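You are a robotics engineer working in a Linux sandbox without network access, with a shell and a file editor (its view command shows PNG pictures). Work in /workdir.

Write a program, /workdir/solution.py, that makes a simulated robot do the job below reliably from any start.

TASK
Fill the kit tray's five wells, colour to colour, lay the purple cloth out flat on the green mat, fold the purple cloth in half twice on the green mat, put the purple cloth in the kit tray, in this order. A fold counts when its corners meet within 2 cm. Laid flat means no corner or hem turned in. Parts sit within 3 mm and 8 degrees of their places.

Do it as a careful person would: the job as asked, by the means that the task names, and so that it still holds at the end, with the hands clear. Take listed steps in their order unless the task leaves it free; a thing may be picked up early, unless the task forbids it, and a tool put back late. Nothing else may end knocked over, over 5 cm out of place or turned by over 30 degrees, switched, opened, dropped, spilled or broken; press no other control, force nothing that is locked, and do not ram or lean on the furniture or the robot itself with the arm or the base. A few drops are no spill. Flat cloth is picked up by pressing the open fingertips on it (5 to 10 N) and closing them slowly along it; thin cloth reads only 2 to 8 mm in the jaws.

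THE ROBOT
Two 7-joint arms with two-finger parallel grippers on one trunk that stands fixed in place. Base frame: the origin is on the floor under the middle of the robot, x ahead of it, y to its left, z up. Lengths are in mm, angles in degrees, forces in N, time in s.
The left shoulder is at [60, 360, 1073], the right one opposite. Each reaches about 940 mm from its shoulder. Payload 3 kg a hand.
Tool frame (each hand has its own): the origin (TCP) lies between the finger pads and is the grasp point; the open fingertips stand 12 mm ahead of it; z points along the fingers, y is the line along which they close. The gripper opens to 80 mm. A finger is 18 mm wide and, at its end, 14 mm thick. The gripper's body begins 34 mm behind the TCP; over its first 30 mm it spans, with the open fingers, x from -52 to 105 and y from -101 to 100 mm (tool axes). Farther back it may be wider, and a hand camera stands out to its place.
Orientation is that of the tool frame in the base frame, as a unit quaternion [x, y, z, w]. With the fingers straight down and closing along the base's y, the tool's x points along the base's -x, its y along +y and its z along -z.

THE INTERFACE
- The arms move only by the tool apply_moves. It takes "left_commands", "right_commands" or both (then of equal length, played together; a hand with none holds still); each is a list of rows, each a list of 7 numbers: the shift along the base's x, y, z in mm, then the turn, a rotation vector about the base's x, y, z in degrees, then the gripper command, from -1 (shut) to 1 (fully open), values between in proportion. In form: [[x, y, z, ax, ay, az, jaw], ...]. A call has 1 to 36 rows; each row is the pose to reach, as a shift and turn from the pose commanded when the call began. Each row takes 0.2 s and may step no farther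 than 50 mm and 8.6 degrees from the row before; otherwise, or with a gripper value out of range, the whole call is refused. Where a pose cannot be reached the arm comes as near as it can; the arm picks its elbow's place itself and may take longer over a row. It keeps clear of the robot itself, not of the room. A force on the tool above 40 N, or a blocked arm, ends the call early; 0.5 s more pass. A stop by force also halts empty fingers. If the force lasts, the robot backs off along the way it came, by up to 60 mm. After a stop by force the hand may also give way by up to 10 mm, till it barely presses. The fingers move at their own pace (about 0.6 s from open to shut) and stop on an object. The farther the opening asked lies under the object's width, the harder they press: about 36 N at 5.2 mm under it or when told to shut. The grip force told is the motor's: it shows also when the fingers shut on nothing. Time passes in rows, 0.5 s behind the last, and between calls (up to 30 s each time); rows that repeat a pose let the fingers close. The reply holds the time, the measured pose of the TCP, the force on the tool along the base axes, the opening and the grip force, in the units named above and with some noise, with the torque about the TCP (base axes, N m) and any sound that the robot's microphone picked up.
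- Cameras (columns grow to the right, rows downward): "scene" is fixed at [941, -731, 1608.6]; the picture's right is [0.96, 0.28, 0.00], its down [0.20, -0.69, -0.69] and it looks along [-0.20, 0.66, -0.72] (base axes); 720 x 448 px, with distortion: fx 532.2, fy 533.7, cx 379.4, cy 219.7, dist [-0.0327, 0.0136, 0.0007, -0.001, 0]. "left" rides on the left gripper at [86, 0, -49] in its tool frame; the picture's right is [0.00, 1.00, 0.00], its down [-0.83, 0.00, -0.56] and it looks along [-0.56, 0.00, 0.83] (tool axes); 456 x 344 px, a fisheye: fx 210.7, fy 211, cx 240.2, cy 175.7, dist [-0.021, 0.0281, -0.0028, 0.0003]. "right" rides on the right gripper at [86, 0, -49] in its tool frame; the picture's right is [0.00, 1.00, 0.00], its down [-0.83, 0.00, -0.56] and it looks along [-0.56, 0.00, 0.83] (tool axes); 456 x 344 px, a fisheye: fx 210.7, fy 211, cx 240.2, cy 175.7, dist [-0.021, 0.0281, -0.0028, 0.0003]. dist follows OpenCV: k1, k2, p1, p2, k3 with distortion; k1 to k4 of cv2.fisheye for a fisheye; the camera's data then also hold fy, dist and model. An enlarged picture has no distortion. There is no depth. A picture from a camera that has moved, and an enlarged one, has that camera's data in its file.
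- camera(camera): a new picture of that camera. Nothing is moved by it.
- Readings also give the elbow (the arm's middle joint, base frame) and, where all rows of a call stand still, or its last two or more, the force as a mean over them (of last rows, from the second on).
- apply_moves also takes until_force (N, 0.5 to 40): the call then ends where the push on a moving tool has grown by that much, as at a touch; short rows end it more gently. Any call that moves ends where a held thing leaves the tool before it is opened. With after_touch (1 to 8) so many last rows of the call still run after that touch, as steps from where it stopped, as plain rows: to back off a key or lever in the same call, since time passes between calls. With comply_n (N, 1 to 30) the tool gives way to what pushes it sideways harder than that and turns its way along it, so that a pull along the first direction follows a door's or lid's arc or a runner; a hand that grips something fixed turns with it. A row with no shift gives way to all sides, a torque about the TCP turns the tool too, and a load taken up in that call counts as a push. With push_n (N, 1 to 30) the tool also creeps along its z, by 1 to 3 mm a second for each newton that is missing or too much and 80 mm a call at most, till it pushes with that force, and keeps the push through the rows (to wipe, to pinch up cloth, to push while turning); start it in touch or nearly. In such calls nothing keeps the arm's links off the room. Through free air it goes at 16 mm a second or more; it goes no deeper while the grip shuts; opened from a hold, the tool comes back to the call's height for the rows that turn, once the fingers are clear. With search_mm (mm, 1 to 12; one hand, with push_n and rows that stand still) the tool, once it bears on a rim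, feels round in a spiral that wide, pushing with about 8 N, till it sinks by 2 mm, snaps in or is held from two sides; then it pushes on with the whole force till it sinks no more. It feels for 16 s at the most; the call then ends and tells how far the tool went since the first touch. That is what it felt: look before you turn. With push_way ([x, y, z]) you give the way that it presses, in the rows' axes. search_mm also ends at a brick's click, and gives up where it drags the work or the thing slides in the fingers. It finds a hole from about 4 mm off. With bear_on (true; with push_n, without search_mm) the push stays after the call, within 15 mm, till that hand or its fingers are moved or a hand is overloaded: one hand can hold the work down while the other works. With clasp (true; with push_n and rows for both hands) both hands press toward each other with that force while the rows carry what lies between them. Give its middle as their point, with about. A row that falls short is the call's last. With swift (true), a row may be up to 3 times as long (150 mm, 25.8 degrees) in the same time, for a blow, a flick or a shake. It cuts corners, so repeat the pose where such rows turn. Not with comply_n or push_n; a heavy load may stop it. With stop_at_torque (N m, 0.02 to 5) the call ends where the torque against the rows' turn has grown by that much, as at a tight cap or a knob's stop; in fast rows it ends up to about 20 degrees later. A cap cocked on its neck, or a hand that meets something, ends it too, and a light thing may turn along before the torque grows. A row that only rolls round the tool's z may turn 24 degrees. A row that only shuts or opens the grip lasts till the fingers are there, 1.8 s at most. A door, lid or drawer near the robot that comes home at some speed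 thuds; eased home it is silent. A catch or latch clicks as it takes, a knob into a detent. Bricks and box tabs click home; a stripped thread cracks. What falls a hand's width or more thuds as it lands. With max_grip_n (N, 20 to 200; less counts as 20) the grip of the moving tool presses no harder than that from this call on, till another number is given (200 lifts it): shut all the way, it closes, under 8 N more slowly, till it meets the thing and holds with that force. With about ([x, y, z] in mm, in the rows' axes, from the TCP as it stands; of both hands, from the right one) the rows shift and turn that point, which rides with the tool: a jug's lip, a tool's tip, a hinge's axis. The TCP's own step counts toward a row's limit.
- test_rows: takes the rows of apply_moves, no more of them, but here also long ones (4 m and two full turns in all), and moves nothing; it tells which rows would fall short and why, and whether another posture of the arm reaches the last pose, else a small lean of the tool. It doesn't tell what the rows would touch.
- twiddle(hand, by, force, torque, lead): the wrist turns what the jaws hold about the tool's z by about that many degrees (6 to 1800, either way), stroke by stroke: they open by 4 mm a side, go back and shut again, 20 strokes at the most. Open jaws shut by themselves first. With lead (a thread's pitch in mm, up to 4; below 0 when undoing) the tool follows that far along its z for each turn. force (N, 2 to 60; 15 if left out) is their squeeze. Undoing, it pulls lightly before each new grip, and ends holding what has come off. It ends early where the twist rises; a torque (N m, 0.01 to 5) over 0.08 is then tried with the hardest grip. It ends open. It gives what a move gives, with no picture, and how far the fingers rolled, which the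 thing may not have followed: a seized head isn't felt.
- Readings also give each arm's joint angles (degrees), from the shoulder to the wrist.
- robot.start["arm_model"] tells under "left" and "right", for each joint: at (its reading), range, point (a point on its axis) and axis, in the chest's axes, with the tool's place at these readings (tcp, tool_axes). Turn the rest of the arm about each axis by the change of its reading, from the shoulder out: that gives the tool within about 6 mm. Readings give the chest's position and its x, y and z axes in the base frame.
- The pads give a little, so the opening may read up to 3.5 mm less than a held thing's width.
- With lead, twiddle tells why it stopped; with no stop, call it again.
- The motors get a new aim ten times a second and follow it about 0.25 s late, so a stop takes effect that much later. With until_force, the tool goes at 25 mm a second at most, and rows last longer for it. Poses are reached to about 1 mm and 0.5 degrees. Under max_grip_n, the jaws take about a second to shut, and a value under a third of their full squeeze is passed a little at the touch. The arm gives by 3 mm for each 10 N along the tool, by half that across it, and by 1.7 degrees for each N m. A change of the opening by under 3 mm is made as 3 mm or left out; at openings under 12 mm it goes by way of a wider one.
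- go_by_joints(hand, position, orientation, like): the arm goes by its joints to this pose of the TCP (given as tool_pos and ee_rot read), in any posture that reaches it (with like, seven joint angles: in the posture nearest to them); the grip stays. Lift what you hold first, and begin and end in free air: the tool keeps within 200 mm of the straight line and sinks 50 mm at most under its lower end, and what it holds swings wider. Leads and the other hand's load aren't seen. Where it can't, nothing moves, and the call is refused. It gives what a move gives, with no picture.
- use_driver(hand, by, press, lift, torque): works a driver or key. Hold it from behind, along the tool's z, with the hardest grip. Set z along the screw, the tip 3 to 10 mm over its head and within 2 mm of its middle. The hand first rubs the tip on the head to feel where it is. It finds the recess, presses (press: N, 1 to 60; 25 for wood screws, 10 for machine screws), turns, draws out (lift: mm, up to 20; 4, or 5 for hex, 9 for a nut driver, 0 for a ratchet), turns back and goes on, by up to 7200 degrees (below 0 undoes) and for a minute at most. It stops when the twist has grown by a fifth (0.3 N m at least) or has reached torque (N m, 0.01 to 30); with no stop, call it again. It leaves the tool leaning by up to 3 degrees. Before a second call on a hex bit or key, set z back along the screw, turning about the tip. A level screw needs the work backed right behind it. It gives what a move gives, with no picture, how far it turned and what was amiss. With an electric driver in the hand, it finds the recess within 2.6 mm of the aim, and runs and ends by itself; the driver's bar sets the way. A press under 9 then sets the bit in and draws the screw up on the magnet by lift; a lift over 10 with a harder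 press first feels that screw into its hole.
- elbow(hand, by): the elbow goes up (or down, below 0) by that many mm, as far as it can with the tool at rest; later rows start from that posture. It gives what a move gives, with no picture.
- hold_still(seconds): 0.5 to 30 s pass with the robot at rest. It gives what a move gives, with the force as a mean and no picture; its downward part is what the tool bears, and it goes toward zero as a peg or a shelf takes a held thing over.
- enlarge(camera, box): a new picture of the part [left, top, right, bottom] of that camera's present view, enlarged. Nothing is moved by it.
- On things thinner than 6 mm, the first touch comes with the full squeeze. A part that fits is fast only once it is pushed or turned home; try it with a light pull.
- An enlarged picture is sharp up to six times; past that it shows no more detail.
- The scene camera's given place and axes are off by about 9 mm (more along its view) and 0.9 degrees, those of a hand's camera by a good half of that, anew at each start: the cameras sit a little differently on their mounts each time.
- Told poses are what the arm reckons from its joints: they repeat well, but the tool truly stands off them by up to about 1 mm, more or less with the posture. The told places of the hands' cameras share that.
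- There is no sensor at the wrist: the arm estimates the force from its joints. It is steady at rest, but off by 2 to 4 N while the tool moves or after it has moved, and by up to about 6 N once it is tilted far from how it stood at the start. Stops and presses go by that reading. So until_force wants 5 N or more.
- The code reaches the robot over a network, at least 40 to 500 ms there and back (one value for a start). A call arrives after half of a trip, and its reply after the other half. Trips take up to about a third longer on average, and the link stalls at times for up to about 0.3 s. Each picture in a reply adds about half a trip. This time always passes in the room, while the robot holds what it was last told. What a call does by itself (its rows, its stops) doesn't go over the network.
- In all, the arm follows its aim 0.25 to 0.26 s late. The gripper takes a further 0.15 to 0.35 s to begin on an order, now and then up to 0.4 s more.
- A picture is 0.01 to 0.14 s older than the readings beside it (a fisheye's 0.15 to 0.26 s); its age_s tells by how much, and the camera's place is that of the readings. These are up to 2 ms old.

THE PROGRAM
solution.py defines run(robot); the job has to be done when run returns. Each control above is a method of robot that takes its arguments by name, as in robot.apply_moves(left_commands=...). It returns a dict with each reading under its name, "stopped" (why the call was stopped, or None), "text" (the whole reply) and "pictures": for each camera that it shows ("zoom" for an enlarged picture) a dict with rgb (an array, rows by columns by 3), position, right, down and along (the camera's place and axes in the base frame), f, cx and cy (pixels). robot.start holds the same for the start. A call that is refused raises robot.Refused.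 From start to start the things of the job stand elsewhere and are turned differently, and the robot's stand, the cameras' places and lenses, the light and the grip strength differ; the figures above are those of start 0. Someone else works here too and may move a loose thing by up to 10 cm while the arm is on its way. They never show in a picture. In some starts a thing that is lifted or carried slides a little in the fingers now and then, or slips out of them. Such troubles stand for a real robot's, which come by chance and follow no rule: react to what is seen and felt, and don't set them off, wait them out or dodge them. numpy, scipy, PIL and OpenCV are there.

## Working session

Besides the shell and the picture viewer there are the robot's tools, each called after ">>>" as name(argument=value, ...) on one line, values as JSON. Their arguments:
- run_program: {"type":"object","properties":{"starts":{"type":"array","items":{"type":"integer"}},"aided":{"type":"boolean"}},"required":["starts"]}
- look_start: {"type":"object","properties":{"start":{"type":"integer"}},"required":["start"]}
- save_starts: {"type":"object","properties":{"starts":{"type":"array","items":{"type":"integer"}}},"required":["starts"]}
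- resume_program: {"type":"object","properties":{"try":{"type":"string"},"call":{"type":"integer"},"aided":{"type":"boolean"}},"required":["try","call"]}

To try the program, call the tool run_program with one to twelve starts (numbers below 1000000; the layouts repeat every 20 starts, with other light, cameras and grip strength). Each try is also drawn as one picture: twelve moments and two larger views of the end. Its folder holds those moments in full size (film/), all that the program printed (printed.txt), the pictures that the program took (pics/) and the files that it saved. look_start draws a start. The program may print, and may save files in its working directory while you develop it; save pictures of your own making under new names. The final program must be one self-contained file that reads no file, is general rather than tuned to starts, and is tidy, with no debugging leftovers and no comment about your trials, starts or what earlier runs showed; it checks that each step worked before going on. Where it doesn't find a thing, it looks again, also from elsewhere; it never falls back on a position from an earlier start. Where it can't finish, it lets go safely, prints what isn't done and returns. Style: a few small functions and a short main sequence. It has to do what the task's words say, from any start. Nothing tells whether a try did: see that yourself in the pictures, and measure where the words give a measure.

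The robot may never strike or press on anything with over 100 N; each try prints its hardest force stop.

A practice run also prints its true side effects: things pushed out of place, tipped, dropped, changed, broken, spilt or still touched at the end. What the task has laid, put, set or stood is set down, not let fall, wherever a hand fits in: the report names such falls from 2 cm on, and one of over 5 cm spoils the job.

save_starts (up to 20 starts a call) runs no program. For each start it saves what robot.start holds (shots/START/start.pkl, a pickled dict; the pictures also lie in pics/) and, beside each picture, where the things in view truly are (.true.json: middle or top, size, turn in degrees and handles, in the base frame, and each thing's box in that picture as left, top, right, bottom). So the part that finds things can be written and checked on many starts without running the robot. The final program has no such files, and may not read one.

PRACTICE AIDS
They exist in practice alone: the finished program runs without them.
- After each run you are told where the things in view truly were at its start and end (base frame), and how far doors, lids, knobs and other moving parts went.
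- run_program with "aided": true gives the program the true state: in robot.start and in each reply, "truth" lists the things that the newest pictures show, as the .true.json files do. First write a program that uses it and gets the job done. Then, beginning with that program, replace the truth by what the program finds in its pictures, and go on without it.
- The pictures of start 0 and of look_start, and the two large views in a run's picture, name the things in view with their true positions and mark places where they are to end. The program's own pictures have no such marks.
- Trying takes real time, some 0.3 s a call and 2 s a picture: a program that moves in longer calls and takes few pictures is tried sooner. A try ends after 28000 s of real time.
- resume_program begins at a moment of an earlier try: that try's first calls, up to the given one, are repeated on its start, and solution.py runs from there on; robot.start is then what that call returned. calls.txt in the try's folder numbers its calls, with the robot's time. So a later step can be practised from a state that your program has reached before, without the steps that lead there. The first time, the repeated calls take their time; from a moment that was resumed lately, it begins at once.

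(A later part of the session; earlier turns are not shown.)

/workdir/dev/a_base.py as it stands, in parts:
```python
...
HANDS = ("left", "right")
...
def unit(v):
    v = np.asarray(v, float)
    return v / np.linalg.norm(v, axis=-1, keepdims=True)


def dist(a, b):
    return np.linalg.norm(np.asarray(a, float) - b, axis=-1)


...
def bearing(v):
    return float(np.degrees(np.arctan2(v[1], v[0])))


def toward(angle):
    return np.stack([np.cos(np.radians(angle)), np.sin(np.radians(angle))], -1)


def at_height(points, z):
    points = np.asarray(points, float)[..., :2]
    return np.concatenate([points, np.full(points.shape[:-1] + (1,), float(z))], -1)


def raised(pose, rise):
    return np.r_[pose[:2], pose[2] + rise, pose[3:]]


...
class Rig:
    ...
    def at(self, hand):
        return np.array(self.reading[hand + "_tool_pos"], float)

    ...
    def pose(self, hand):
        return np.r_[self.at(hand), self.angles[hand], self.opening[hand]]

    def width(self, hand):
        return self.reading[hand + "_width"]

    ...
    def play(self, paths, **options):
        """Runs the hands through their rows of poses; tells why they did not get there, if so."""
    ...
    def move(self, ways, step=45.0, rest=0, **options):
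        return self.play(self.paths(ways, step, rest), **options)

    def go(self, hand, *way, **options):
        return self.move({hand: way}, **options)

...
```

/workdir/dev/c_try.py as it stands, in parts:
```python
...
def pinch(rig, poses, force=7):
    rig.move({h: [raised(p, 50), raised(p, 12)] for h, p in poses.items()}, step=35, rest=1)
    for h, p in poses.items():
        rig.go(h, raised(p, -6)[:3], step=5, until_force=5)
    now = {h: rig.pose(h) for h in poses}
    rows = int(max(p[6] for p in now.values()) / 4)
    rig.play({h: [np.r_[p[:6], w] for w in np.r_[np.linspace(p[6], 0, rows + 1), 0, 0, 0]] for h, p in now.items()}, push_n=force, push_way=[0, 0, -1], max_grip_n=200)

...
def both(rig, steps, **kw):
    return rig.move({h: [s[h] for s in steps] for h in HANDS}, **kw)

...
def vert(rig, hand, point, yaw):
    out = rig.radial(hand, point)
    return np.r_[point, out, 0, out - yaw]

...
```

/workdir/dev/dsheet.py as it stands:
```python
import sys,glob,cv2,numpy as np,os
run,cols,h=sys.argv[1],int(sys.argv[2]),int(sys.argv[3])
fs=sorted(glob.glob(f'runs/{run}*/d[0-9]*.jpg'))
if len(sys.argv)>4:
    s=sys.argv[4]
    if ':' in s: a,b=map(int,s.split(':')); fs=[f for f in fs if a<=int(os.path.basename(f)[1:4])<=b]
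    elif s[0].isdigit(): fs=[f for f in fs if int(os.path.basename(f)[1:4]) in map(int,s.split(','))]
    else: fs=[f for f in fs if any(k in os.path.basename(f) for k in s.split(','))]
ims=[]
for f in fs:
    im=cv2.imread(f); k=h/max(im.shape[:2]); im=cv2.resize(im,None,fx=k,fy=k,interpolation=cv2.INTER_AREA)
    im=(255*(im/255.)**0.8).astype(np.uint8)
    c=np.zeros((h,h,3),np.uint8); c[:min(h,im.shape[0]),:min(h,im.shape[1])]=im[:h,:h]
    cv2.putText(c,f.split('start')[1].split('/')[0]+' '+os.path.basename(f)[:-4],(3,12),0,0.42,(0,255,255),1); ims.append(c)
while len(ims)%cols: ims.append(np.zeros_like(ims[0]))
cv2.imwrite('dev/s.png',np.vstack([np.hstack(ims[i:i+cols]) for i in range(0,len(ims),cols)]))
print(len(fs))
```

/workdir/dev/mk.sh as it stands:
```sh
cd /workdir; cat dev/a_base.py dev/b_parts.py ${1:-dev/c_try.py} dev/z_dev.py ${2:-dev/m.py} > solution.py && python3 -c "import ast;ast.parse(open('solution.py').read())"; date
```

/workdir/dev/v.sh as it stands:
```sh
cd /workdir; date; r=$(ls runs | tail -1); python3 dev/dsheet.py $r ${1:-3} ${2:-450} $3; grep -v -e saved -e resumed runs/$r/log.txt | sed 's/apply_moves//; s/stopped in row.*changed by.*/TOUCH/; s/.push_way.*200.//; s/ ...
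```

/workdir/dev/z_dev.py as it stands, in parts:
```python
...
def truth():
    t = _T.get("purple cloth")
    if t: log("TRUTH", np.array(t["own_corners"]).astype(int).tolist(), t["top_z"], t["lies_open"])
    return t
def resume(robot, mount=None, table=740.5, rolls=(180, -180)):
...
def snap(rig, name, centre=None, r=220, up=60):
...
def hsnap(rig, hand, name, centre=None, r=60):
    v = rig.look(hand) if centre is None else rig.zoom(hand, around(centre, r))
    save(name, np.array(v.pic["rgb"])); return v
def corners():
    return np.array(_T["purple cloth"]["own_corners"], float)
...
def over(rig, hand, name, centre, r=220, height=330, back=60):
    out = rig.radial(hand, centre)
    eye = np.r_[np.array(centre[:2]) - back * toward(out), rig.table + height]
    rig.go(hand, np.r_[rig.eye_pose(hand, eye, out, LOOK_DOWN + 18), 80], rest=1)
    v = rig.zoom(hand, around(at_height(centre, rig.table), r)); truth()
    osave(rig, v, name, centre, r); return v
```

View /workdir/dev/s.png

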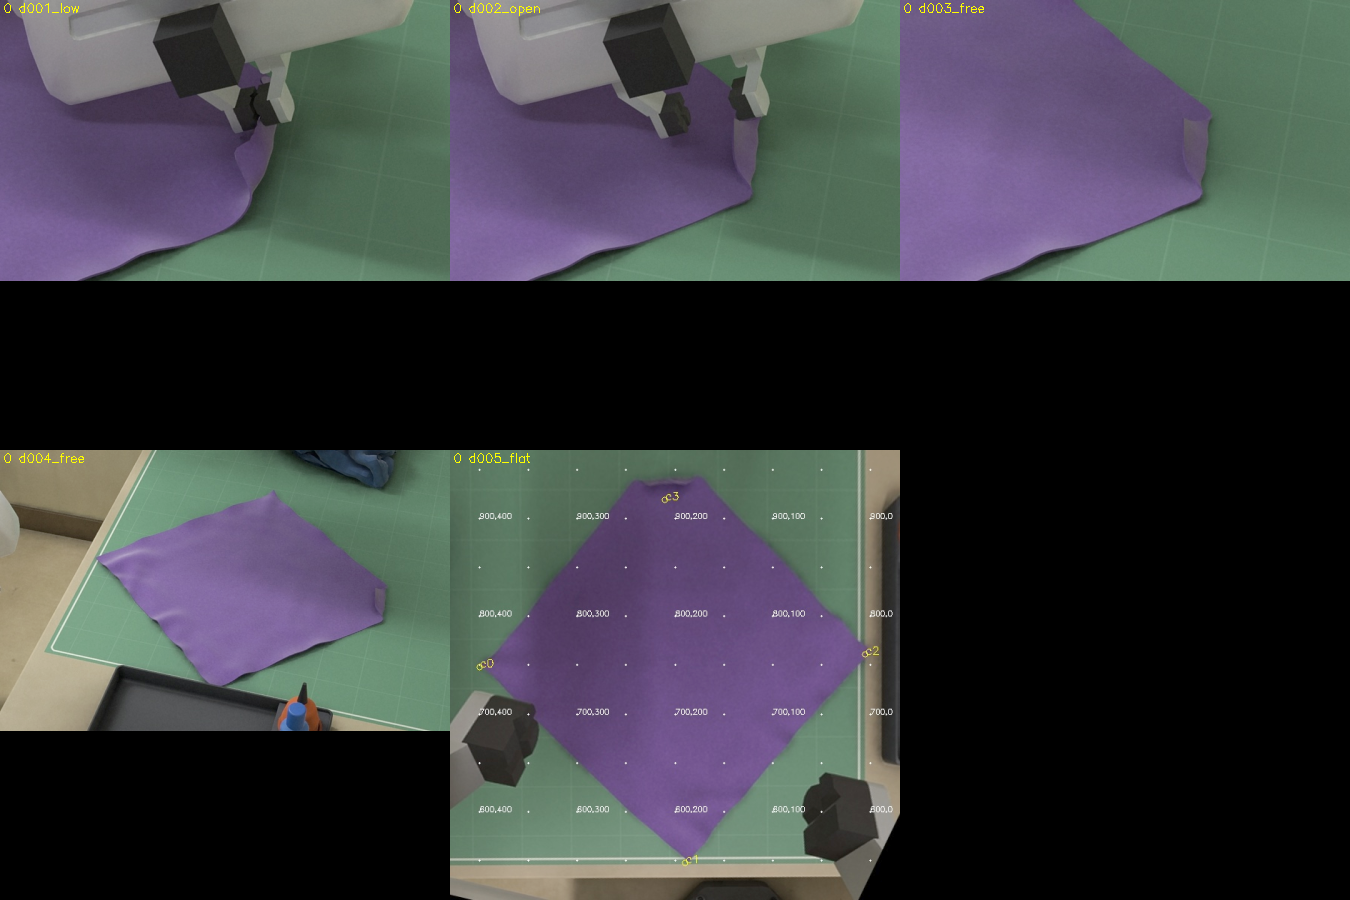

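```bash
cd /workdir && cat >> dev/c_try.py <<'EOF'

def ear(rig, hand, c, d, yaw, inside=31, opening=30):
    spot = np.array(c[:2]) + inside * toward(d)
    return np.r_[vert(rig, hand, at_height(spot, rig.table + 12.5), yaw), opening]
EOF
cat > dev/m.py <<'EOF'
SIDE = {"left": 1, "right": -1}
def run(robot):
    rig = resume(robot, {"right": [-0.85, 3.86, -9.58, -0.41, -0.13, -0.04]}, rolls=(180, -90))
    rig.opening = {"left": 80, "right": 80}
    truth(); c = corners()
    P = {"left": ear(rig, "left", c[0], -89, 1), "right": ear(rig, "right", c[1], 2, 92)}
    rig.move({h: [raised(p, 120)] for h, p in P.items()})
    pinch(rig, P)
    snap(rig, "pinched", [700, 200], 200, 40)
    half = dist(rig.at("left"), rig.at("right")) / 2 - 2
    def Q(x, z, turn=45, y=180): return {h: np.r_[vert(rig, h, [x, y + SIDE[h] * half, z], {"left": 90 - turn, "right": 90 + turn}[h]), 0] for h in HANDS}
    both(rig, [{h: raised(rig.pose(h), 15) for h in HANDS}, Q(590, 780)], step=20, rest=1)
    snap(rig, "square", [700, 180], 170, 40)
    both(rig, [Q(600, 900, 20), Q(600, 1040, 0), Q(480, 1040, 0)], step=30, rest=2)
    snap(rig, "hang", [500, 180], 150, 330)
    both(rig, [Q(480, 850, 0), Q(600, 850, 0), Q(730, 850, 0)], step=25, rest=1)
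    snap(rig, "out", [640, 180], 170, 100)
    both(rig, [Q(690, 860, 10), Q(630, 830, 30), Q(595, 785)], step=20, rest=1)
    snap(rig, "back", [640, 180], 170, 100)
    hsnap(rig, "left", "back"); hsnap(rig, "right", "back")
EOF
sh dev/mk.sh
```

```text
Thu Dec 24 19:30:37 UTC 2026
```

>>> resume_program(try="034_start0", call=264, aided=true)

```text
start 0: the program ran to its end; ended at 452 s after 19 calls; force stops 0; side effects: kit cloth is still touched; picture: runs/035_start0/film.png
truly, at the start (base frame, mm): air bulb middle [661.0, -312.0, 784.0], turned -93.0 degrees; pocket spray middle [574.0, -82.0, 790.0], turned -85.0 degrees; gel pot middle [602.0, -9.0, 763.0], turned -107.0 degrees; key brush middle [567.0, -243.0, 781.0], turned -90.0 degrees; lens pen middle [606.0, -135.0, 773.0], turned -105.0 degrees; purple cloth middle [796.0, -354.0, 760.0], its own corners [[742.0, -428.0, 742.0], [810.0, -381.0, 741.0], [921.0, -359.0, 741.0], [690.0, -273.0, 741.0]], 31% lying open; green mat top [885.0, 360.0, 740.0], turned -90.0 degrees; kit tray top [745.0, -110.0, 744.0], turned -90.0 degrees; kit tray middle [776.0, -110.0, 753.0], turned -90.0 degrees; portable drive middle [660.0, -510.0, 748.0], turned -86.0 degrees
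truly, at the end (base frame, mm): air bulb middle [871.0, -35.0, 788.0], turned -46.0 degrees; pocket spray middle [871.0, -82.0, 794.0], turned -65.0 degrees; gel pot middle [872.0, -123.0, 767.0], turned -28.0 degrees; key brush middle [871.0, -164.0, 785.0], turned -50.0 degrees; lens pen middle [871.0, -196.0, 777.0], turned -117.0 degrees; purple cloth middle [580.0, 57.0, 732.0], its own corners [[522.0, 141.0, 748.0], [584.0, 52.0, 757.0], [590.0, -132.0, 741.0], [536.0, 62.0, 596.0]], 44% lying open; green mat top [885.0, 360.0, 740.0], turned -90.0 degrees; kit tray top [745.0, -110.0, 744.0], turned -90.0 degrees; kit tray middle [776.0, -110.0, 753.0], turned -90.0 degrees; blue t-shirt middle [802.0, 553.0, 784.0], its own corners (two of the hem, then the upper outer ends) [[902.0, 510.0, 742.0], [870.0, 529.0, 741.0], [900.0, 594.0, 772.0], [900.0, 579.0, 744.0]], the middle of its top edge [736.0, 574.0, 813.0], 13% lying open
```

```bash
cd /workdir && Q=1 sh dev/v.sh 3 450 1:99 250
```

```text
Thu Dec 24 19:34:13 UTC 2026
7
TRUTH [[748,400,747],[548,190,743],[761,6,746],[919,210,766]] 766 0.94
#3   l:[748,368,873] w31.0 q[129,-68,-108,89,-67,72,32] e[311,547,1163] r:[579,191,872] w30.0 q[63,54,-25,69,23,61,-56] e[225,-108,1197]  
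#4   l:[748,369,764] w31.0 q[132,-77,-115,86,-74,66,33] e[329,541,1107] r:[578,191,764] w30.0 q[61,65,-23,65,26,54,-56] e[239,-94,1137]  
#5  {'until_force': 5} l:[749,368,754] w29.0 q[133,-78,-116,85,-74,65,33] e[330,541,1102] TOUCH
#6  {'until_force': 5} r:[579,190,754] w30.0 q[61,66,-22,64,26,53,-56] e[242,-95,1130] TOUCH
#7  {'push_n': 7, l:[748,368,754] w0.0 q[133,-78,-116,85,-75,64,33] e[330,540,1103] r:[579,192,753] w2.2 q[61,66,-22,64,25,53,-56] e[241,-94,1130]  
TRUTH [[749,382,741],[561,193,740],[760,8,745],[910,210,766]] 766 0.92
#10   l:[589,301,777] w0.0 q[119,-63,-114,122,-77,56,96] e[271,582,1184] r:[589,58.0,774] w2.2 q[53,48,-16,94,18,40,-106] e[251,-143,1225]  
TRUTH [[623,319,745],[579,50,747],[827,-4,756],[862,234,766]] 773 0.92
#12   l:[479,299,1039] w0.0 q[60,-29,-49,143,-25,59,118] e[59,485,1374] r:[479,60.2,1039] w2.2 q[75,11,-32,111,7,59,-50] e[135,-245,1370]  
TRUTH [[423,69,788],[469,63,1011],[420,22,794],[582,75,765]] 1036 0.28
#14   l:[729,300,849] w0.0 q[35,44,-35,96,31,49,77] e[305,244,1252] r:[730,60.0,850] w2.2 q[42,65,-21,50,20,66,-64] e[315,-164,1136]  
TRUTH [[524,140,745],[717,63,823],[594,-133,741],[543,61,598]] 847 0.56
#16   l:[595,300,785] w0.0 q[33,31,-24,127,28,26,31] e[270,262,1302] r:[595,60.0,784] w2.2 q[51,47,-15,94,17,41,-106] e[255,-150,1230]  
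TRUTH [[522,141,748],[584,52,757],[590,-132,741],[535,62,596]] 781 0.44
```

View /workdir/dev/s.png

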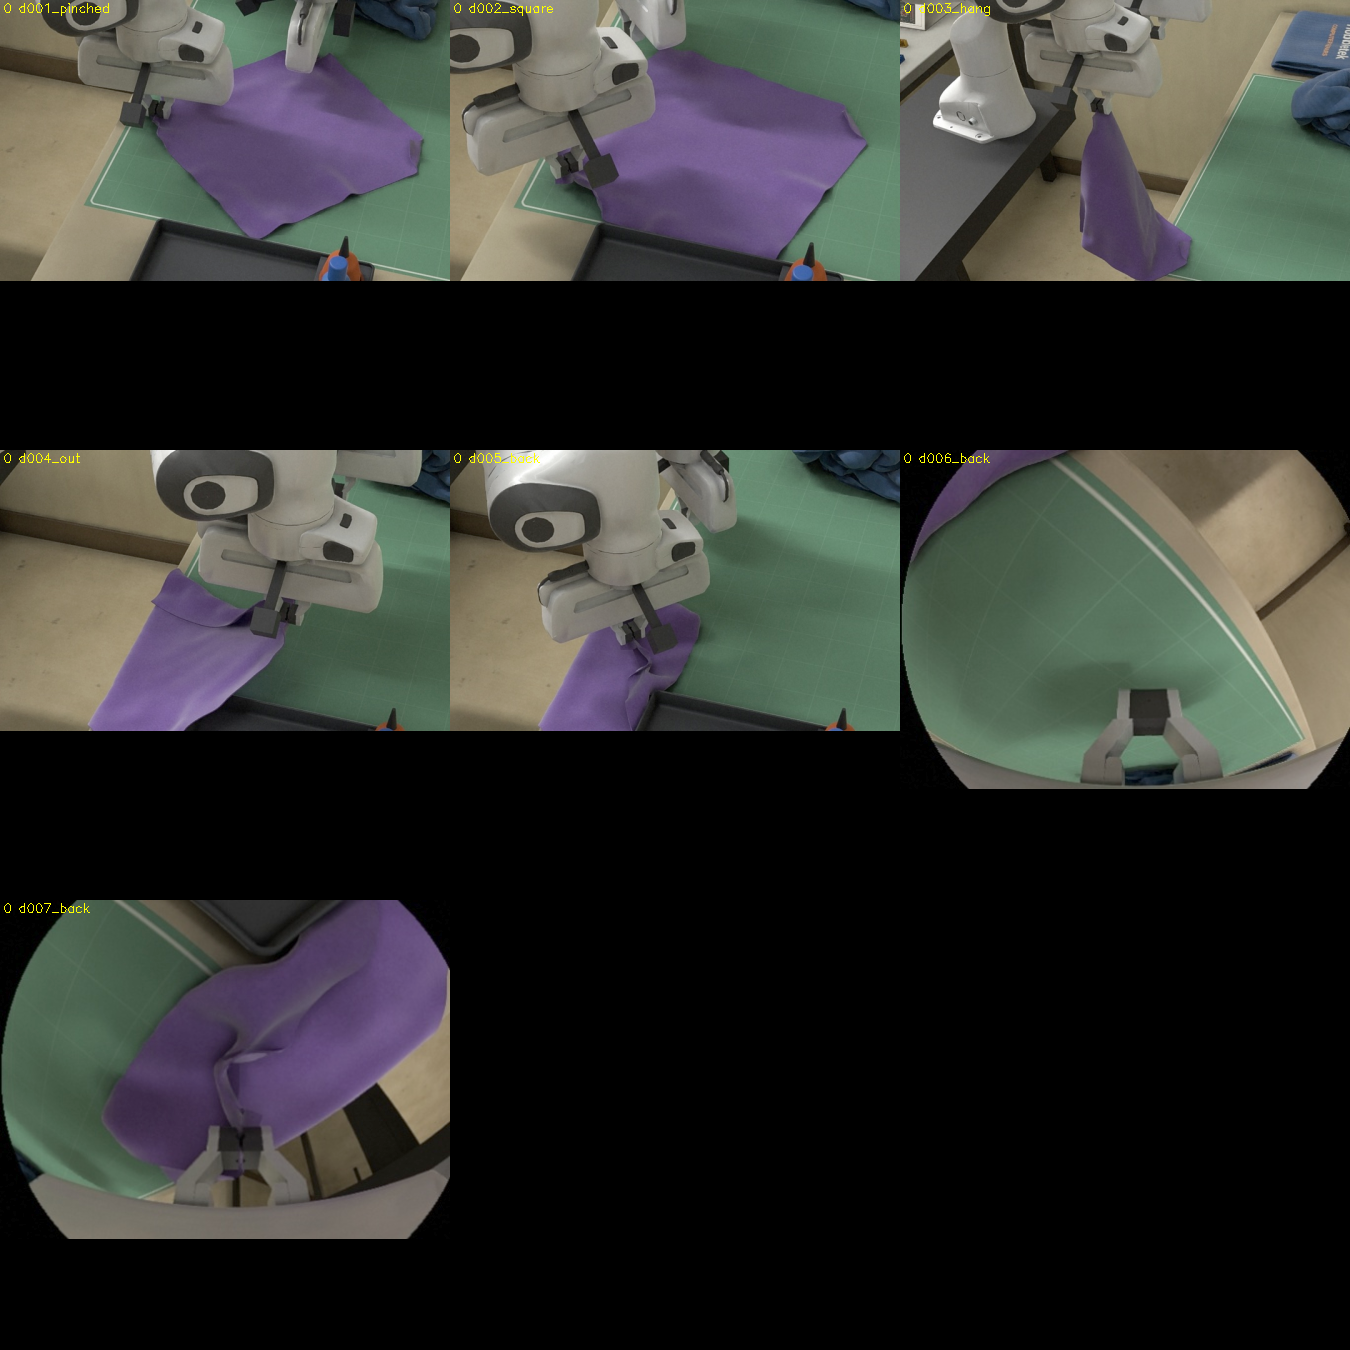

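```bash
cd /workdir && cat >> dev/c_try.py <<'EOF'

def take_ear(rig, hand, k, near_yaw, tries=((31, 30), (35, 38), (40, 46))):
    for inside, opening in tries:
        snap(rig, "before", corners()[k], 70, 30); c = corners()
        d = bearing(unit(c[k - 1] - c[k]) + unit(c[(k + 1) % 4] - c[k]))
        p = ear(rig, hand, c[k], d, near_yaw + (d + 90 - near_yaw + 90) % 180 - 90, inside, opening)
        pinch(rig, {hand: p})
        if rig.width(hand) > 0.6: return True
        rig.go(hand, raised(rig.pose(hand), 30))
EOF
cat > dev/m.py <<'EOF'
SIDE = {"left": 1, "right": -1}
def run(robot):
    rig = resume(robot, {"right": [-0.85, 3.86, -9.58, -0.41, -0.13, -0.04]}, rolls=(-50, -96))
    rig.opening = {"left": 0, "right": 0}
    rig.move({"left": [[600, 330, 820]], "right": [[565, 62, 765]]}, step=20)
    snap(rig, "square", [700, 180], 170, 40)
    if not take_ear(rig, "left", 0, 45): return
    half = dist(rig.at("left"), rig.at("right")) / 2 - 2
    def Q(x, z, turn=45, y=180): return {h: np.r_[vert(rig, h, [x, y + SIDE[h] * half, z], {"left": 90 - turn, "right": 90 + turn}[h]), 0] for h in HANDS}
    both(rig, [{h: raised(rig.pose(h), 15) for h in HANDS}, Q(590, 790)], step=20, rest=1)
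    both(rig, [Q(600, 900, 20), Q(600, 1040, 0), Q(480, 1040, 0)], step=30, rest=2)
    snap(rig, "hang", [500, 180], 150, 330)
    both(rig, [Q(480, 850, 0), Q(600, 850, 0), Q(730, 850, 0)], step=25, rest=1)
    snap(rig, "out", [640, 180], 170, 100)
    both(rig, [Q(690, 860, 10), Q(630, 830, 30), Q(595, 785)], step=20, rest=1)
    snap(rig, "back", [640, 180], 170, 100)
    hsnap(rig, "left", "back"); hsnap(rig, "right", "back")
EOF
sh dev/mk.sh
```

```text
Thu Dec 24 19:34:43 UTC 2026
```

>>> resume_program(try="035_start0", call=274, aided=true)

```text
start 0: the program ran to its end; ended at 491 s after 28 calls; force stops 0; side effects: kit cloth is still touched; picture: runs/036_start0/film.png
truly, at the start (base frame, mm): air bulb middle [661.0, -312.0, 784.0], turned -93.0 degrees; pocket spray middle [574.0, -82.0, 790.0], turned -85.0 degrees; gel pot middle [602.0, -9.0, 763.0], turned -107.0 degrees; key brush middle [567.0, -243.0, 781.0], turned -90.0 degrees; lens pen middle [606.0, -135.0, 773.0], turned -105.0 degrees; purple cloth middle [796.0, -354.0, 760.0], its own corners [[742.0, -428.0, 742.0], [810.0, -381.0, 741.0], [921.0, -359.0, 741.0], [690.0, -273.0, 741.0]], 31% lying open; green mat top [885.0, 360.0, 740.0], turned -90.0 degrees; kit tray top [745.0, -110.0, 744.0], turned -90.0 degrees; kit tray middle [776.0, -110.0, 753.0], turned -90.0 degrees; portable drive middle [660.0, -510.0, 748.0], turned -86.0 degrees
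truly, at the end (base frame, mm): air bulb middle [871.0, -35.0, 788.0], turned -46.0 degrees; pocket spray middle [871.0, -82.0, 794.0], turned -65.0 degrees; gel pot middle [872.0, -123.0, 767.0], turned -28.0 degrees; key brush middle [871.0, -164.0, 785.0], turned -50.0 degrees; lens pen middle [871.0, -196.0, 777.0], turned -117.0 degrees; purple cloth middle [623.0, 194.0, 751.0], its own corners [[578.0, 307.0, 766.0], [585.0, 59.0, 756.0], [564.0, 51.0, 741.0], [561.0, 339.0, 744.0]], 46% lying open; green mat top [885.0, 360.0, 740.0], turned -90.0 degrees; kit tray top [745.0, -110.0, 744.0], turned -90.0 degrees; kit tray middle [776.0, -110.0, 753.0], turned -90.0 degrees; blue t-shirt middle [802.0, 553.0, 784.0], its own corners (two of the hem, then the upper outer ends) [[902.0, 510.0, 742.0], [870.0, 529.0, 741.0], [900.0, 594.0, 772.0], [900.0, 579.0, 744.0]], the middle of its top edge [736.0, 574.0, 813.0], 13% lying open
```

```bash
cd /workdir && sh dev/v.sh 3 420 1:99 200
```

```text
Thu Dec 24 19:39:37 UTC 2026
9
#3   l:[598,329,819] w0.0 r:[564,62.2,765] w2.2  
TRUTH [[612,318,745],[553,52,741],[814,-4,756],[846,229,766]] 766 0.92
TRUTH [[612,318,745],[553,52,741],[814,-4,756],[846,229,766]] 766 0.92
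#7   l:[627,290,764] w30.1  
#8  {'until_force': 5} l:[627,290,754] w30.1 TOUCH
#9  {'push_n': 7, l:[627,290,754] w0.0  
#10   l:[626,291,779] w0.0  
TRUTH [[607,319,745],[553,52,741],[810,-4,756],[844,230,766]] 766 0.92
#12   l:[623,287,766] w38.0  
#13  {'until_force': 5} l:[624,288,754] w38.0 TOUCH
#14  {'push_n': 7, l:[625,288,754] w0.0  
#15   l:[624,289,781] w0.0  
TRUTH [[601,318,745],[553,52,741],[807,-4,756],[838,238,766]] 766 0.92
#17   l:[621,283,765] w45.6  
#18  {'until_force': 5} l:[621,282,754] w45.6 TOUCH
#19  {'push_n': 7, l:[621,282,754] w2.3  
#20   l:[590,292,786] w2.3 r:[590,67.8,789] w2.2  
#21   l:[478,290,1040] w2.3 r:[479,69.2,1041] w2.2  
TRUTH [[455,289,1025],[467,72,1014],[480,61,791],[491,326,814]] 1053 0.13
#23   l:[729,290,848] w2.3 r:[730,69.5,849] w2.2  
TRUTH [[707,289,834],[718,72,822],[563,51,741],[561,339,744]] 862 0.61
#25   l:[595,293,786] w2.3 r:[595,66.8,783] w2.2  
TRUTH [[577,307,766],[585,59,756],[564,51,741],[561,339,744]] 791 0.46
```

View /workdir/dev/s.png

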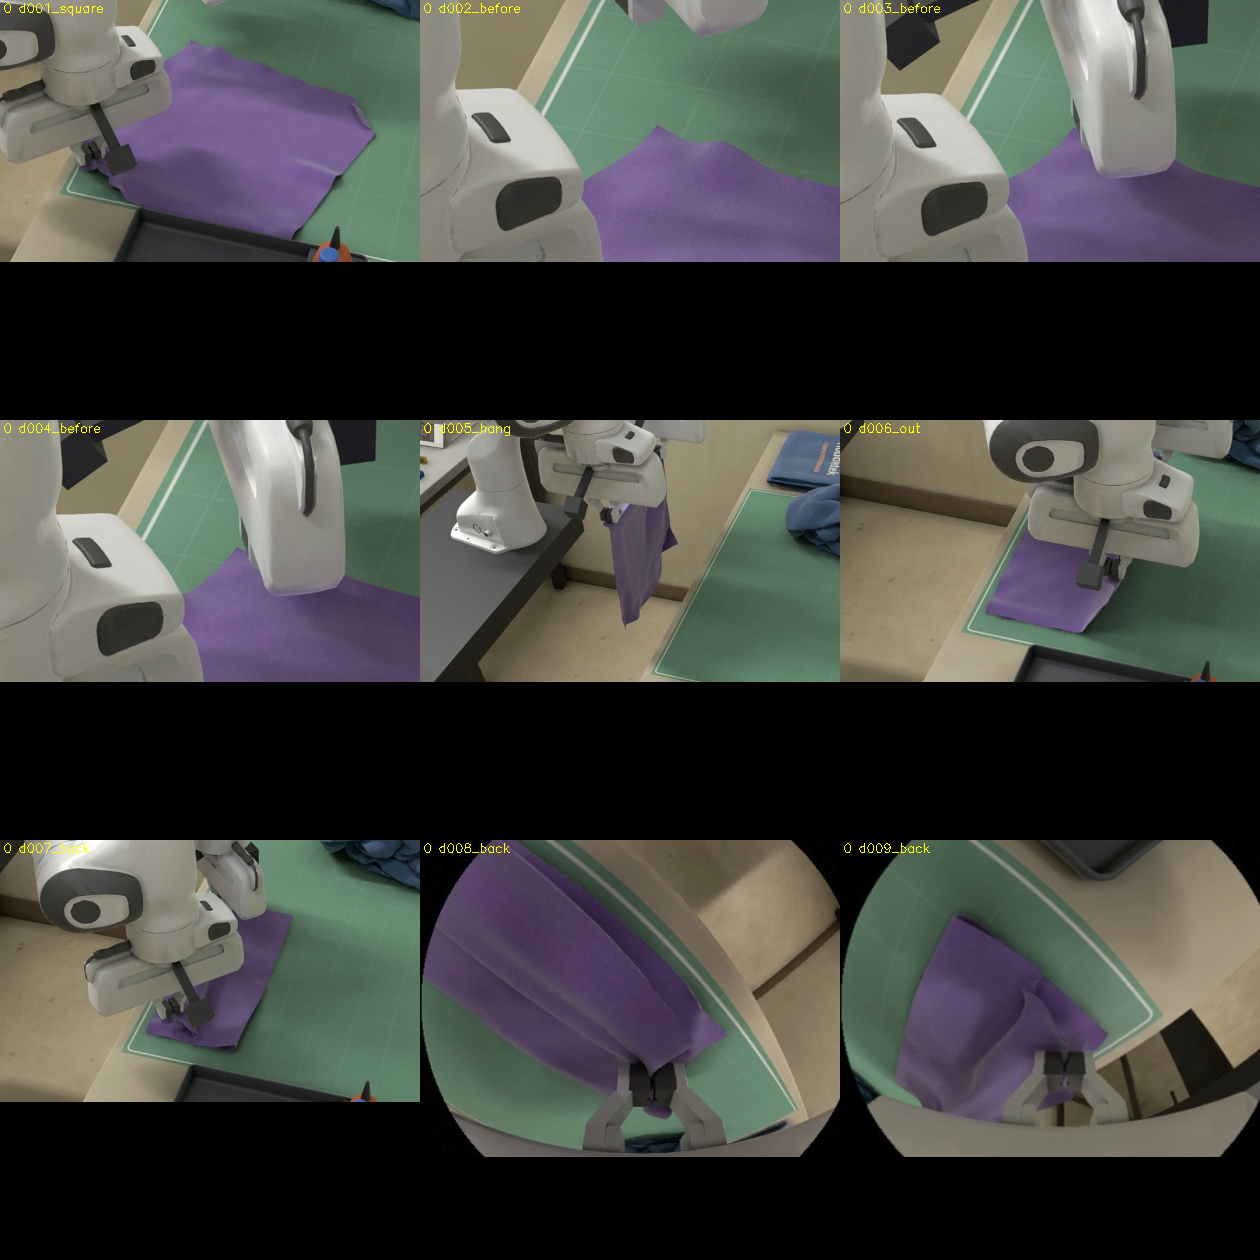

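```bash
cd /workdir && cat >> dev/c_try.py <<'EOF'

def unear(rig, hand, d, opening, force=3):
    rig.go(hand, at_height(rig.at(hand), rig.table + 7), step=5, until_force=5)
    p = rig.pose(hand)
    rows = [np.r_[p[:2] - w / 2 * toward(d), p[2:6], w] for w in np.r_[np.linspace(8, opening + 4, 7), opening + 4]]
    rig.play({hand: rows}, push_n=force, push_way=[0, 0, -1])
    rig.go(hand, rig.at(hand) + [0, 0, 40], step=20)
EOF
cat > dev/m.py <<'EOF'
SIDE = {"left": 1, "right": -1}
def run(robot):
    rig = resume(robot, {"right": [-0.85, 3.86, -9.58, -0.41, -0.13, -0.04]}, rolls=(-50, -96))
    rig.opening = {"left": 0, "right": 0}
    truth(); c = corners()
    rig.move({"left": [np.r_[c[3][:2] + 60 * toward(-45), 768]], "right": [np.r_[c[2][:2] + 44 * toward(45), 768]]}, step=15, rest=1)
    unear(rig, "right", 45, 30); unear(rig, "left", -45, 46)
    rig.move({"left": [[560, 330, 900], [520, 350, 1000, 0, 0, 0, 80]], "right": [[540, 0, 900], [500, -200, 1000, 20, 0, 0, 80]]})
    snap(rig, "fold1", [640, 190], 150, 30)
    over(rig, "right", "fold1", [640, 190], 180, 300, 100)
    c = corners(); spot = (c[1] + c[2])[:2] / 2 + [70, 34]
    p = np.r_[vert(rig, "right", at_height(spot, rig.table + 14), 0), 40]
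    rig.go("right", raised(p, 100))
    pinch(rig, {"right": p})
    snap(rig, "pinched", spot, 90, 30); hsnap(rig, "right", "pinched")
    rig.go("right", rig.at("right") + [0, 20, 90], step=20, rest=1)
    snap(rig, "up", spot, 100, 90); hsnap(rig, "right", "up")
EOF
sh dev/mk.sh
```

```text
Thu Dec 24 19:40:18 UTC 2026
```

>>> resume_program(try="036_start0", call=302, aided=true)

```text
start 0: the program ran to its end; ended at 538 s after 25 calls; force stops 0; side effects: kit cloth is still touched; picture: runs/037_start0/film.png
truly, at the start (base frame, mm): air bulb middle [661.0, -312.0, 784.0], turned -93.0 degrees; pocket spray middle [574.0, -82.0, 790.0], turned -85.0 degrees; gel pot middle [602.0, -9.0, 763.0], turned -107.0 degrees; key brush middle [567.0, -243.0, 781.0], turned -90.0 degrees; lens pen middle [606.0, -135.0, 773.0], turned -105.0 degrees; purple cloth middle [796.0, -354.0, 760.0], its own corners [[742.0, -428.0, 742.0], [810.0, -381.0, 741.0], [921.0, -359.0, 741.0], [690.0, -273.0, 741.0]], 31% lying open; green mat top [885.0, 360.0, 740.0], turned -90.0 degrees; kit tray top [745.0, -110.0, 744.0], turned -90.0 degrees; kit tray middle [776.0, -110.0, 753.0], turned -90.0 degrees; portable drive middle [660.0, -510.0, 748.0], turned -86.0 degrees
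truly, at the end (base frame, mm): air bulb middle [871.0, -35.0, 788.0], turned -46.0 degrees; pocket spray middle [871.0, -82.0, 794.0], turned -65.0 degrees; gel pot middle [872.0, -123.0, 767.0], turned -28.0 degrees; key brush middle [871.0, -164.0, 785.0], turned -50.0 degrees; lens pen middle [871.0, -196.0, 777.0], turned -117.0 degrees; purple cloth middle [604.0, 205.0, 763.0], its own corners [[553.0, 346.0, 750.0], [568.0, 81.0, 822.0], [562.0, 46.0, 741.0], [529.0, 338.0, 744.0]], 42% lying open; green mat top [885.0, 360.0, 740.0], turned -90.0 degrees; kit tray top [745.0, -110.0, 744.0], turned -90.0 degrees; kit tray middle [776.0, -110.0, 753.0], turned -90.0 degrees; blue t-shirt middle [802.0, 553.0, 784.0], its own corners (two of the hem, then the upper outer ends) [[902.0, 510.0, 742.0], [870.0, 529.0, 741.0], [900.0, 594.0, 772.0], [900.0, 579.0, 744.0]], the middle of its top edge [736.0, 574.0, 813.0], 13% lying open
```

```bash
cd /workdir && sh dev/v.sh 3 450 1:99 200
```

```text
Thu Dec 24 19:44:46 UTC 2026
6
TRUTH [[578,307,766],[585,59,756],[564,51,741],[561,339,744]] 791 0.46
#3   l:[603,297,767] w2.3 r:[594,82.2,767] w2.2  
#4  {'until_force': 5} r:[594,81.9,755] w2.2 TOUCH
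#5  {'push_n': 3,'push_way': [0,0,-1]} r:[583,70.1,754] w34.0  
#6   r:[582,68.8,792] w34.3  
#7  {'until_force': 5} l:[603,297,755] w2.3 TOUCH
#8  {'push_n': 3,'push_way': [0,0,-1]} l:[584,314,755] w49.6  
#9   l:[584,315,794] w49.8  
#10   l:[520,349,1000] w79.8 r:[500,-199,999] w80.0  
TRUTH [[551,356,748],[553,73,750],[542,58,741],[529,352,745]] 762 0.47
#13   r:[556,107,942] w80.0  
#14   r:[557,110,943] w80.0  
TRUTH [[551,356,748],[553,73,750],[542,58,741],[529,352,745]] 762 0.47
#16   r:[614,100,859] w42.0  
#17   r:[618,99.6,853] w39.0  
#18   r:[617,98.8,766] w39.0  
#19  {'until_force': 5} r:[617,100,755] w39.0 TOUCH
#20  {'push_n': 7, r:[618,100,755] w2.1  
TRUTH [[553,349,750],[565,66,760],[567,50,741],[529,341,744]] 764 0.43
#23   r:[617,119,841] w2.1  
TRUTH [[553,346,750],[568,81,822],[562,46,741],[529,338,744]] 842 0.42
```

View /workdir/dev/s.png

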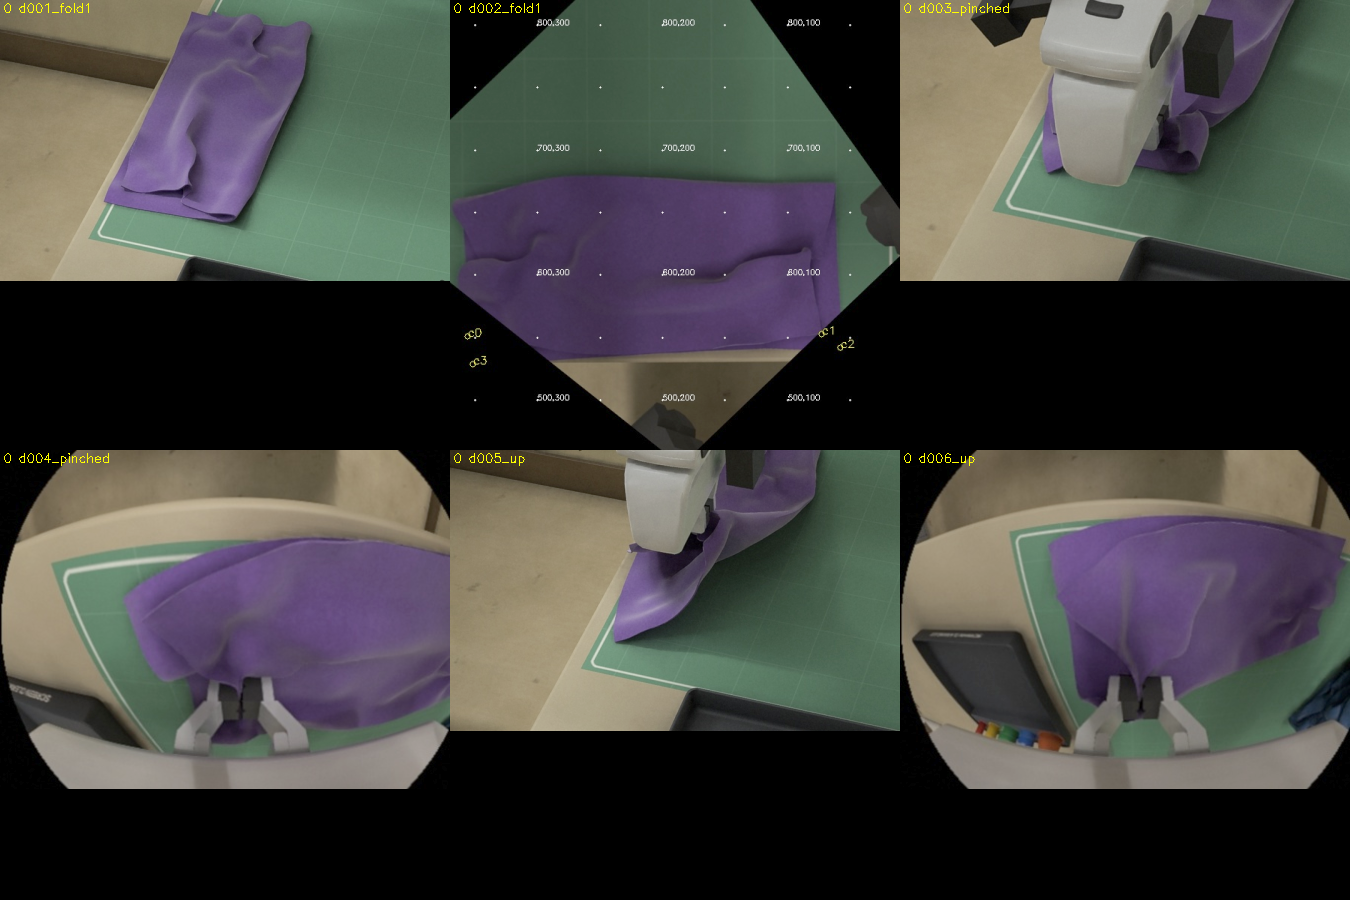

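```bash
cd /workdir && cat >> dev/c_try.py <<'EOF'

def touch(rig, poses):
    rig.move({h: [raised(p, 50), raised(p, 12)] for h, p in poses.items()}, step=35, rest=1)
    for h, p in poses.items():
        rig.go(h, raised(p, -6)[:3], step=5, until_force=5)
EOF
cat > dev/m.py <<'EOF'
def run(robot):
    rig = resume(robot, {"right": [-0.85, 3.86, -9.58, -0.41, -0.13, -0.04]}, rolls=(0, -180))
    rig.opening = {"left": 80, "right": 80}
    truth()
    p = np.r_[vert(rig, "right", [640, 200, 756], 0), 80]
    rig.go("right", raised(p, 100))
    touch(rig, {"right": p})
    rig.go("right", rig.at("right") + [40, -20, 0], step=8, push_n=4, push_way=[0, 0, -1]); truth()
    q = rig.pose("right"); q[5] += 15
    rig.go("right", q, step=8, push_n=4, push_way=[0, 0, -1]); truth()
    rig.go("right", rig.at("right") + [0, 0, 100])
    snap(rig, "slid", [660, 180], 150, 30)
    c = corners(); u = unit((c[3] - c[2])[:2]); v = np.array([u[1], -u[0]])
    p = np.r_[vert(rig, "right", at_height(c[2][:2] + 70 * v + 25 * u, 756), bearing(v)), 70]
    pinch(rig, {"right": p}, 10)
    hsnap(rig, "right", "edge")
    rig.go("right", rig.at("right") + [0, 20, 70], step=20, rest=1)
    snap(rig, "edge", rig.at("right"), 100, 90)
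    c = corners(); u = unit((c[2] - c[3])[:2]); v = np.array([-u[1], u[0]])
    p = np.r_[vert(rig, "left", at_height(c[3][:2] + 70 * v + 55 * u, 756), bearing(v)), 70]
    rig.move({"left": [raised(p, 150)], "right": [rig.at("right") + [0, -20, -55]]})
    pinch(rig, {"left": p}, 10)
    hsnap(rig, "left", "wide")
    rig.go("left", rig.at("left") + [0, -20, 70], step=20, rest=1)
    snap(rig, "wide", rig.at("left"), 100, 90)
EOF
sh dev/mk.sh
```

```text
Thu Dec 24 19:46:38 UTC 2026
```

>>> resume_program(try="037_start0", call=316, aided=true)

```text
start 0: the program ran to its end; ended at 560 s after 24 calls; force stops 1, the hardest at 40 N; side effects: kit cloth is still touched; picture: runs/038_start0/film.png
truly, at the start (base frame, mm): air bulb middle [661.0, -312.0, 784.0], turned -93.0 degrees; pocket spray middle [574.0, -82.0, 790.0], turned -85.0 degrees; gel pot middle [602.0, -9.0, 763.0], turned -107.0 degrees; key brush middle [567.0, -243.0, 781.0], turned -90.0 degrees; lens pen middle [606.0, -135.0, 773.0], turned -105.0 degrees; purple cloth middle [796.0, -354.0, 760.0], its own corners [[742.0, -428.0, 742.0], [810.0, -381.0, 741.0], [921.0, -359.0, 741.0], [690.0, -273.0, 741.0]], 31% lying open; green mat top [885.0, 360.0, 740.0], turned -90.0 degrees; kit tray top [745.0, -110.0, 744.0], turned -90.0 degrees; kit tray middle [776.0, -110.0, 753.0], turned -90.0 degrees; portable drive middle [660.0, -510.0, 748.0], turned -86.0 degrees
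truly, at the end (base frame, mm): air bulb middle [871.0, -35.0, 788.0], turned -46.0 degrees; pocket spray middle [871.0, -82.0, 794.0], turned -65.0 degrees; gel pot middle [872.0, -123.0, 767.0], turned -28.0 degrees; key brush middle [871.0, -164.0, 785.0], turned -50.0 degrees; lens pen middle [871.0, -196.0, 777.0], turned -117.0 degrees; purple cloth middle [605.0, 192.0, 747.0], its own corners [[550.0, 336.0, 750.0], [561.0, 61.0, 777.0], [566.0, 50.0, 766.0], [526.0, 326.0, 745.0]], 41% lying open; green mat top [885.0, 360.0, 740.0], turned -90.0 degrees; kit tray top [745.0, -110.0, 744.0], turned -90.0 degrees; kit tray middle [776.0, -110.0, 753.0], turned -90.0 degrees; blue t-shirt middle [802.0, 553.0, 784.0], its own corners (two of the hem, then the upper outer ends) [[902.0, 510.0, 742.0], [870.0, 529.0, 741.0], [900.0, 594.0, 772.0], [900.0, 579.0, 744.0]], the middle of its top edge [736.0, 574.0, 813.0], 13% lying open
```

```bash
cd /workdir && sh dev/v.sh 3 450 1:99 200
```

```text
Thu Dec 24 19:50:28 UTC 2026
5
TRUTH [[551,356,748],[553,73,750],[542,58,741],[529,352,745]] 762 0.47
#3   r:[635,195,861] w80.0  
#4   r:[640,199,854] w80.0  
#5   r:[639,198,807] w80.0  {'right hand out of reac': 'row 3 (row 3: the arm is stretched; short by 10.0 mm and 0.0 degrees)'}
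#6  {'until_force': 5} r:[637,198,784] w80.0  {'right hand out of reac': 'row 7 (row 7: the arm is stretched; short by 6.0 mm and 0.0 degrees)'}
#7  {'push_n': 4,'push_way': [0,0,-1]} r:[640,194,781] w80.0  {'right hand out of reac': 'row 2 (row 2: the arm is stretched; short by 3.0 mm and 0.0 degrees)'}
TRUTH [[551,356,748],[553,73,750],[542,58,741],[529,352,745]] 762 0.47
#8  {'push_n': 4,'push_way': [0,0,-1]} r:[640,194,778] w80.0  
TRUTH [[551,356,748],[553,73,750],[542,58,741],[529,352,745]] 762 0.47
#9   r:[641,194,877] w80.0  
TRUTH [[551,356,748],[553,73,750],[542,58,741],[529,352,745]] 762 0.47
#12   r:[610,86.3,768] w69.0  
#13  {'until_force': 5} r:[611,86.2,755] w69.0 TOUCH
#14  {'push_n': 10, r:[612,87.9,755] w15.1 stopped in row 14 (right hand): the held thing left the tool; the commanded pose is now th {'stopped in row 14 (rig': 'the held thing left the tool; the comm
#16   r:[611,108,825] w3.6  
TRUTH [[549,336,750],[561,84,834],[565,73,822],[526,326,744]] 842 0.38
#18   l:[603,282,905] w69.8 r:[612,87.0,769] w3.6  
#19   l:[603,282,847] w69.8 stopped in row 5 (left hand): the force on the tool passed its limit at 40 N (the readings {'stopped in row 5 (left': 'the force on the tool passed its limit at 40 N (the r
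#20  {'until_force': 5} l:[603,282,844] w69.8 TOUCH
#21  {'push_n': 10, l:[605,283,833] w0.0  
#23   l:[603,262,899] w0.0  
TRUTH [[550,336,750],[561,61,777],[566,50,766],[526,326,745]] 786 0.41
```

View /workdir/dev/s.png

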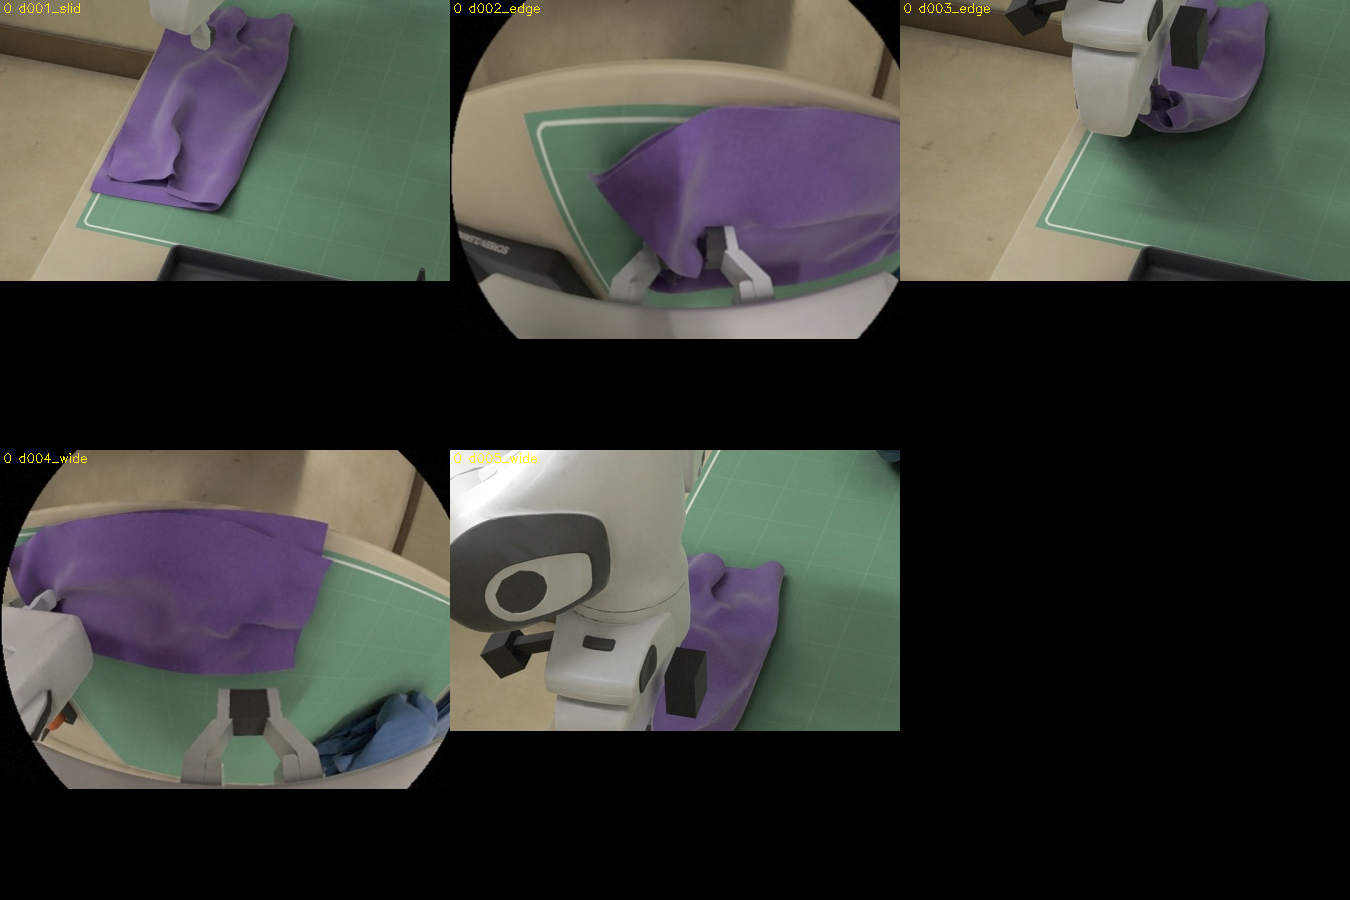

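```bash
cd /workdir && cat > dev/m.py <<'EOF'
def run(robot):
    rig = resume(robot, {"right": [-0.85, 3.86, -9.58, -0.41, -0.13, -0.04]}, rolls=(0, -180))
    rig.opening = {"left": 80, "right": 80}
    truth()
    rig.go("right", [520, -200, 950, 20, 0, 0])
    p = np.r_[vert(rig, "left", [635, 200, 756], 0), 80]
    rig.go("left", raised(p, 100))
    touch(rig, {"left": p})
    rig.go("left", rig.at("left") + [40, -20, 0], step=8, push_n=4, push_way=[0, 0, -1]); truth()
    snap(rig, "slid", [660, 180], 150, 30)
    q = rig.pose("left"); q[5] += 20
    rig.go("left", q, step=8, push_n=4, push_way=[0, 0, -1])
    rig.go("left", rig.at("left") + [0, 0, 100], [560, 400, 950])
    snap(rig, "turned", [660, 180], 150, 30)
    c = corners(); u = unit((c[2] - c[3])[:2]); v = np.array([-u[1], u[0]])
    p = np.r_[vert(rig, "left", at_height(c[3][:2] + 70 * v + 16 * u, 756), bearing(v)), 44]
    rig.go("left", raised(p, 100))
    pinch(rig, {"left": p}, 8)
    hsnap(rig, "left", "edge")
    rig.go("left", rig.at("left") + [0, -20, 70], step=20, rest=1)
    snap(rig, "edge", rig.at("left"), 100, 90); hsnap(rig, "left", "edge")
EOF
sh dev/mk.sh
```

```text
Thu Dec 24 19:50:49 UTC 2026
```

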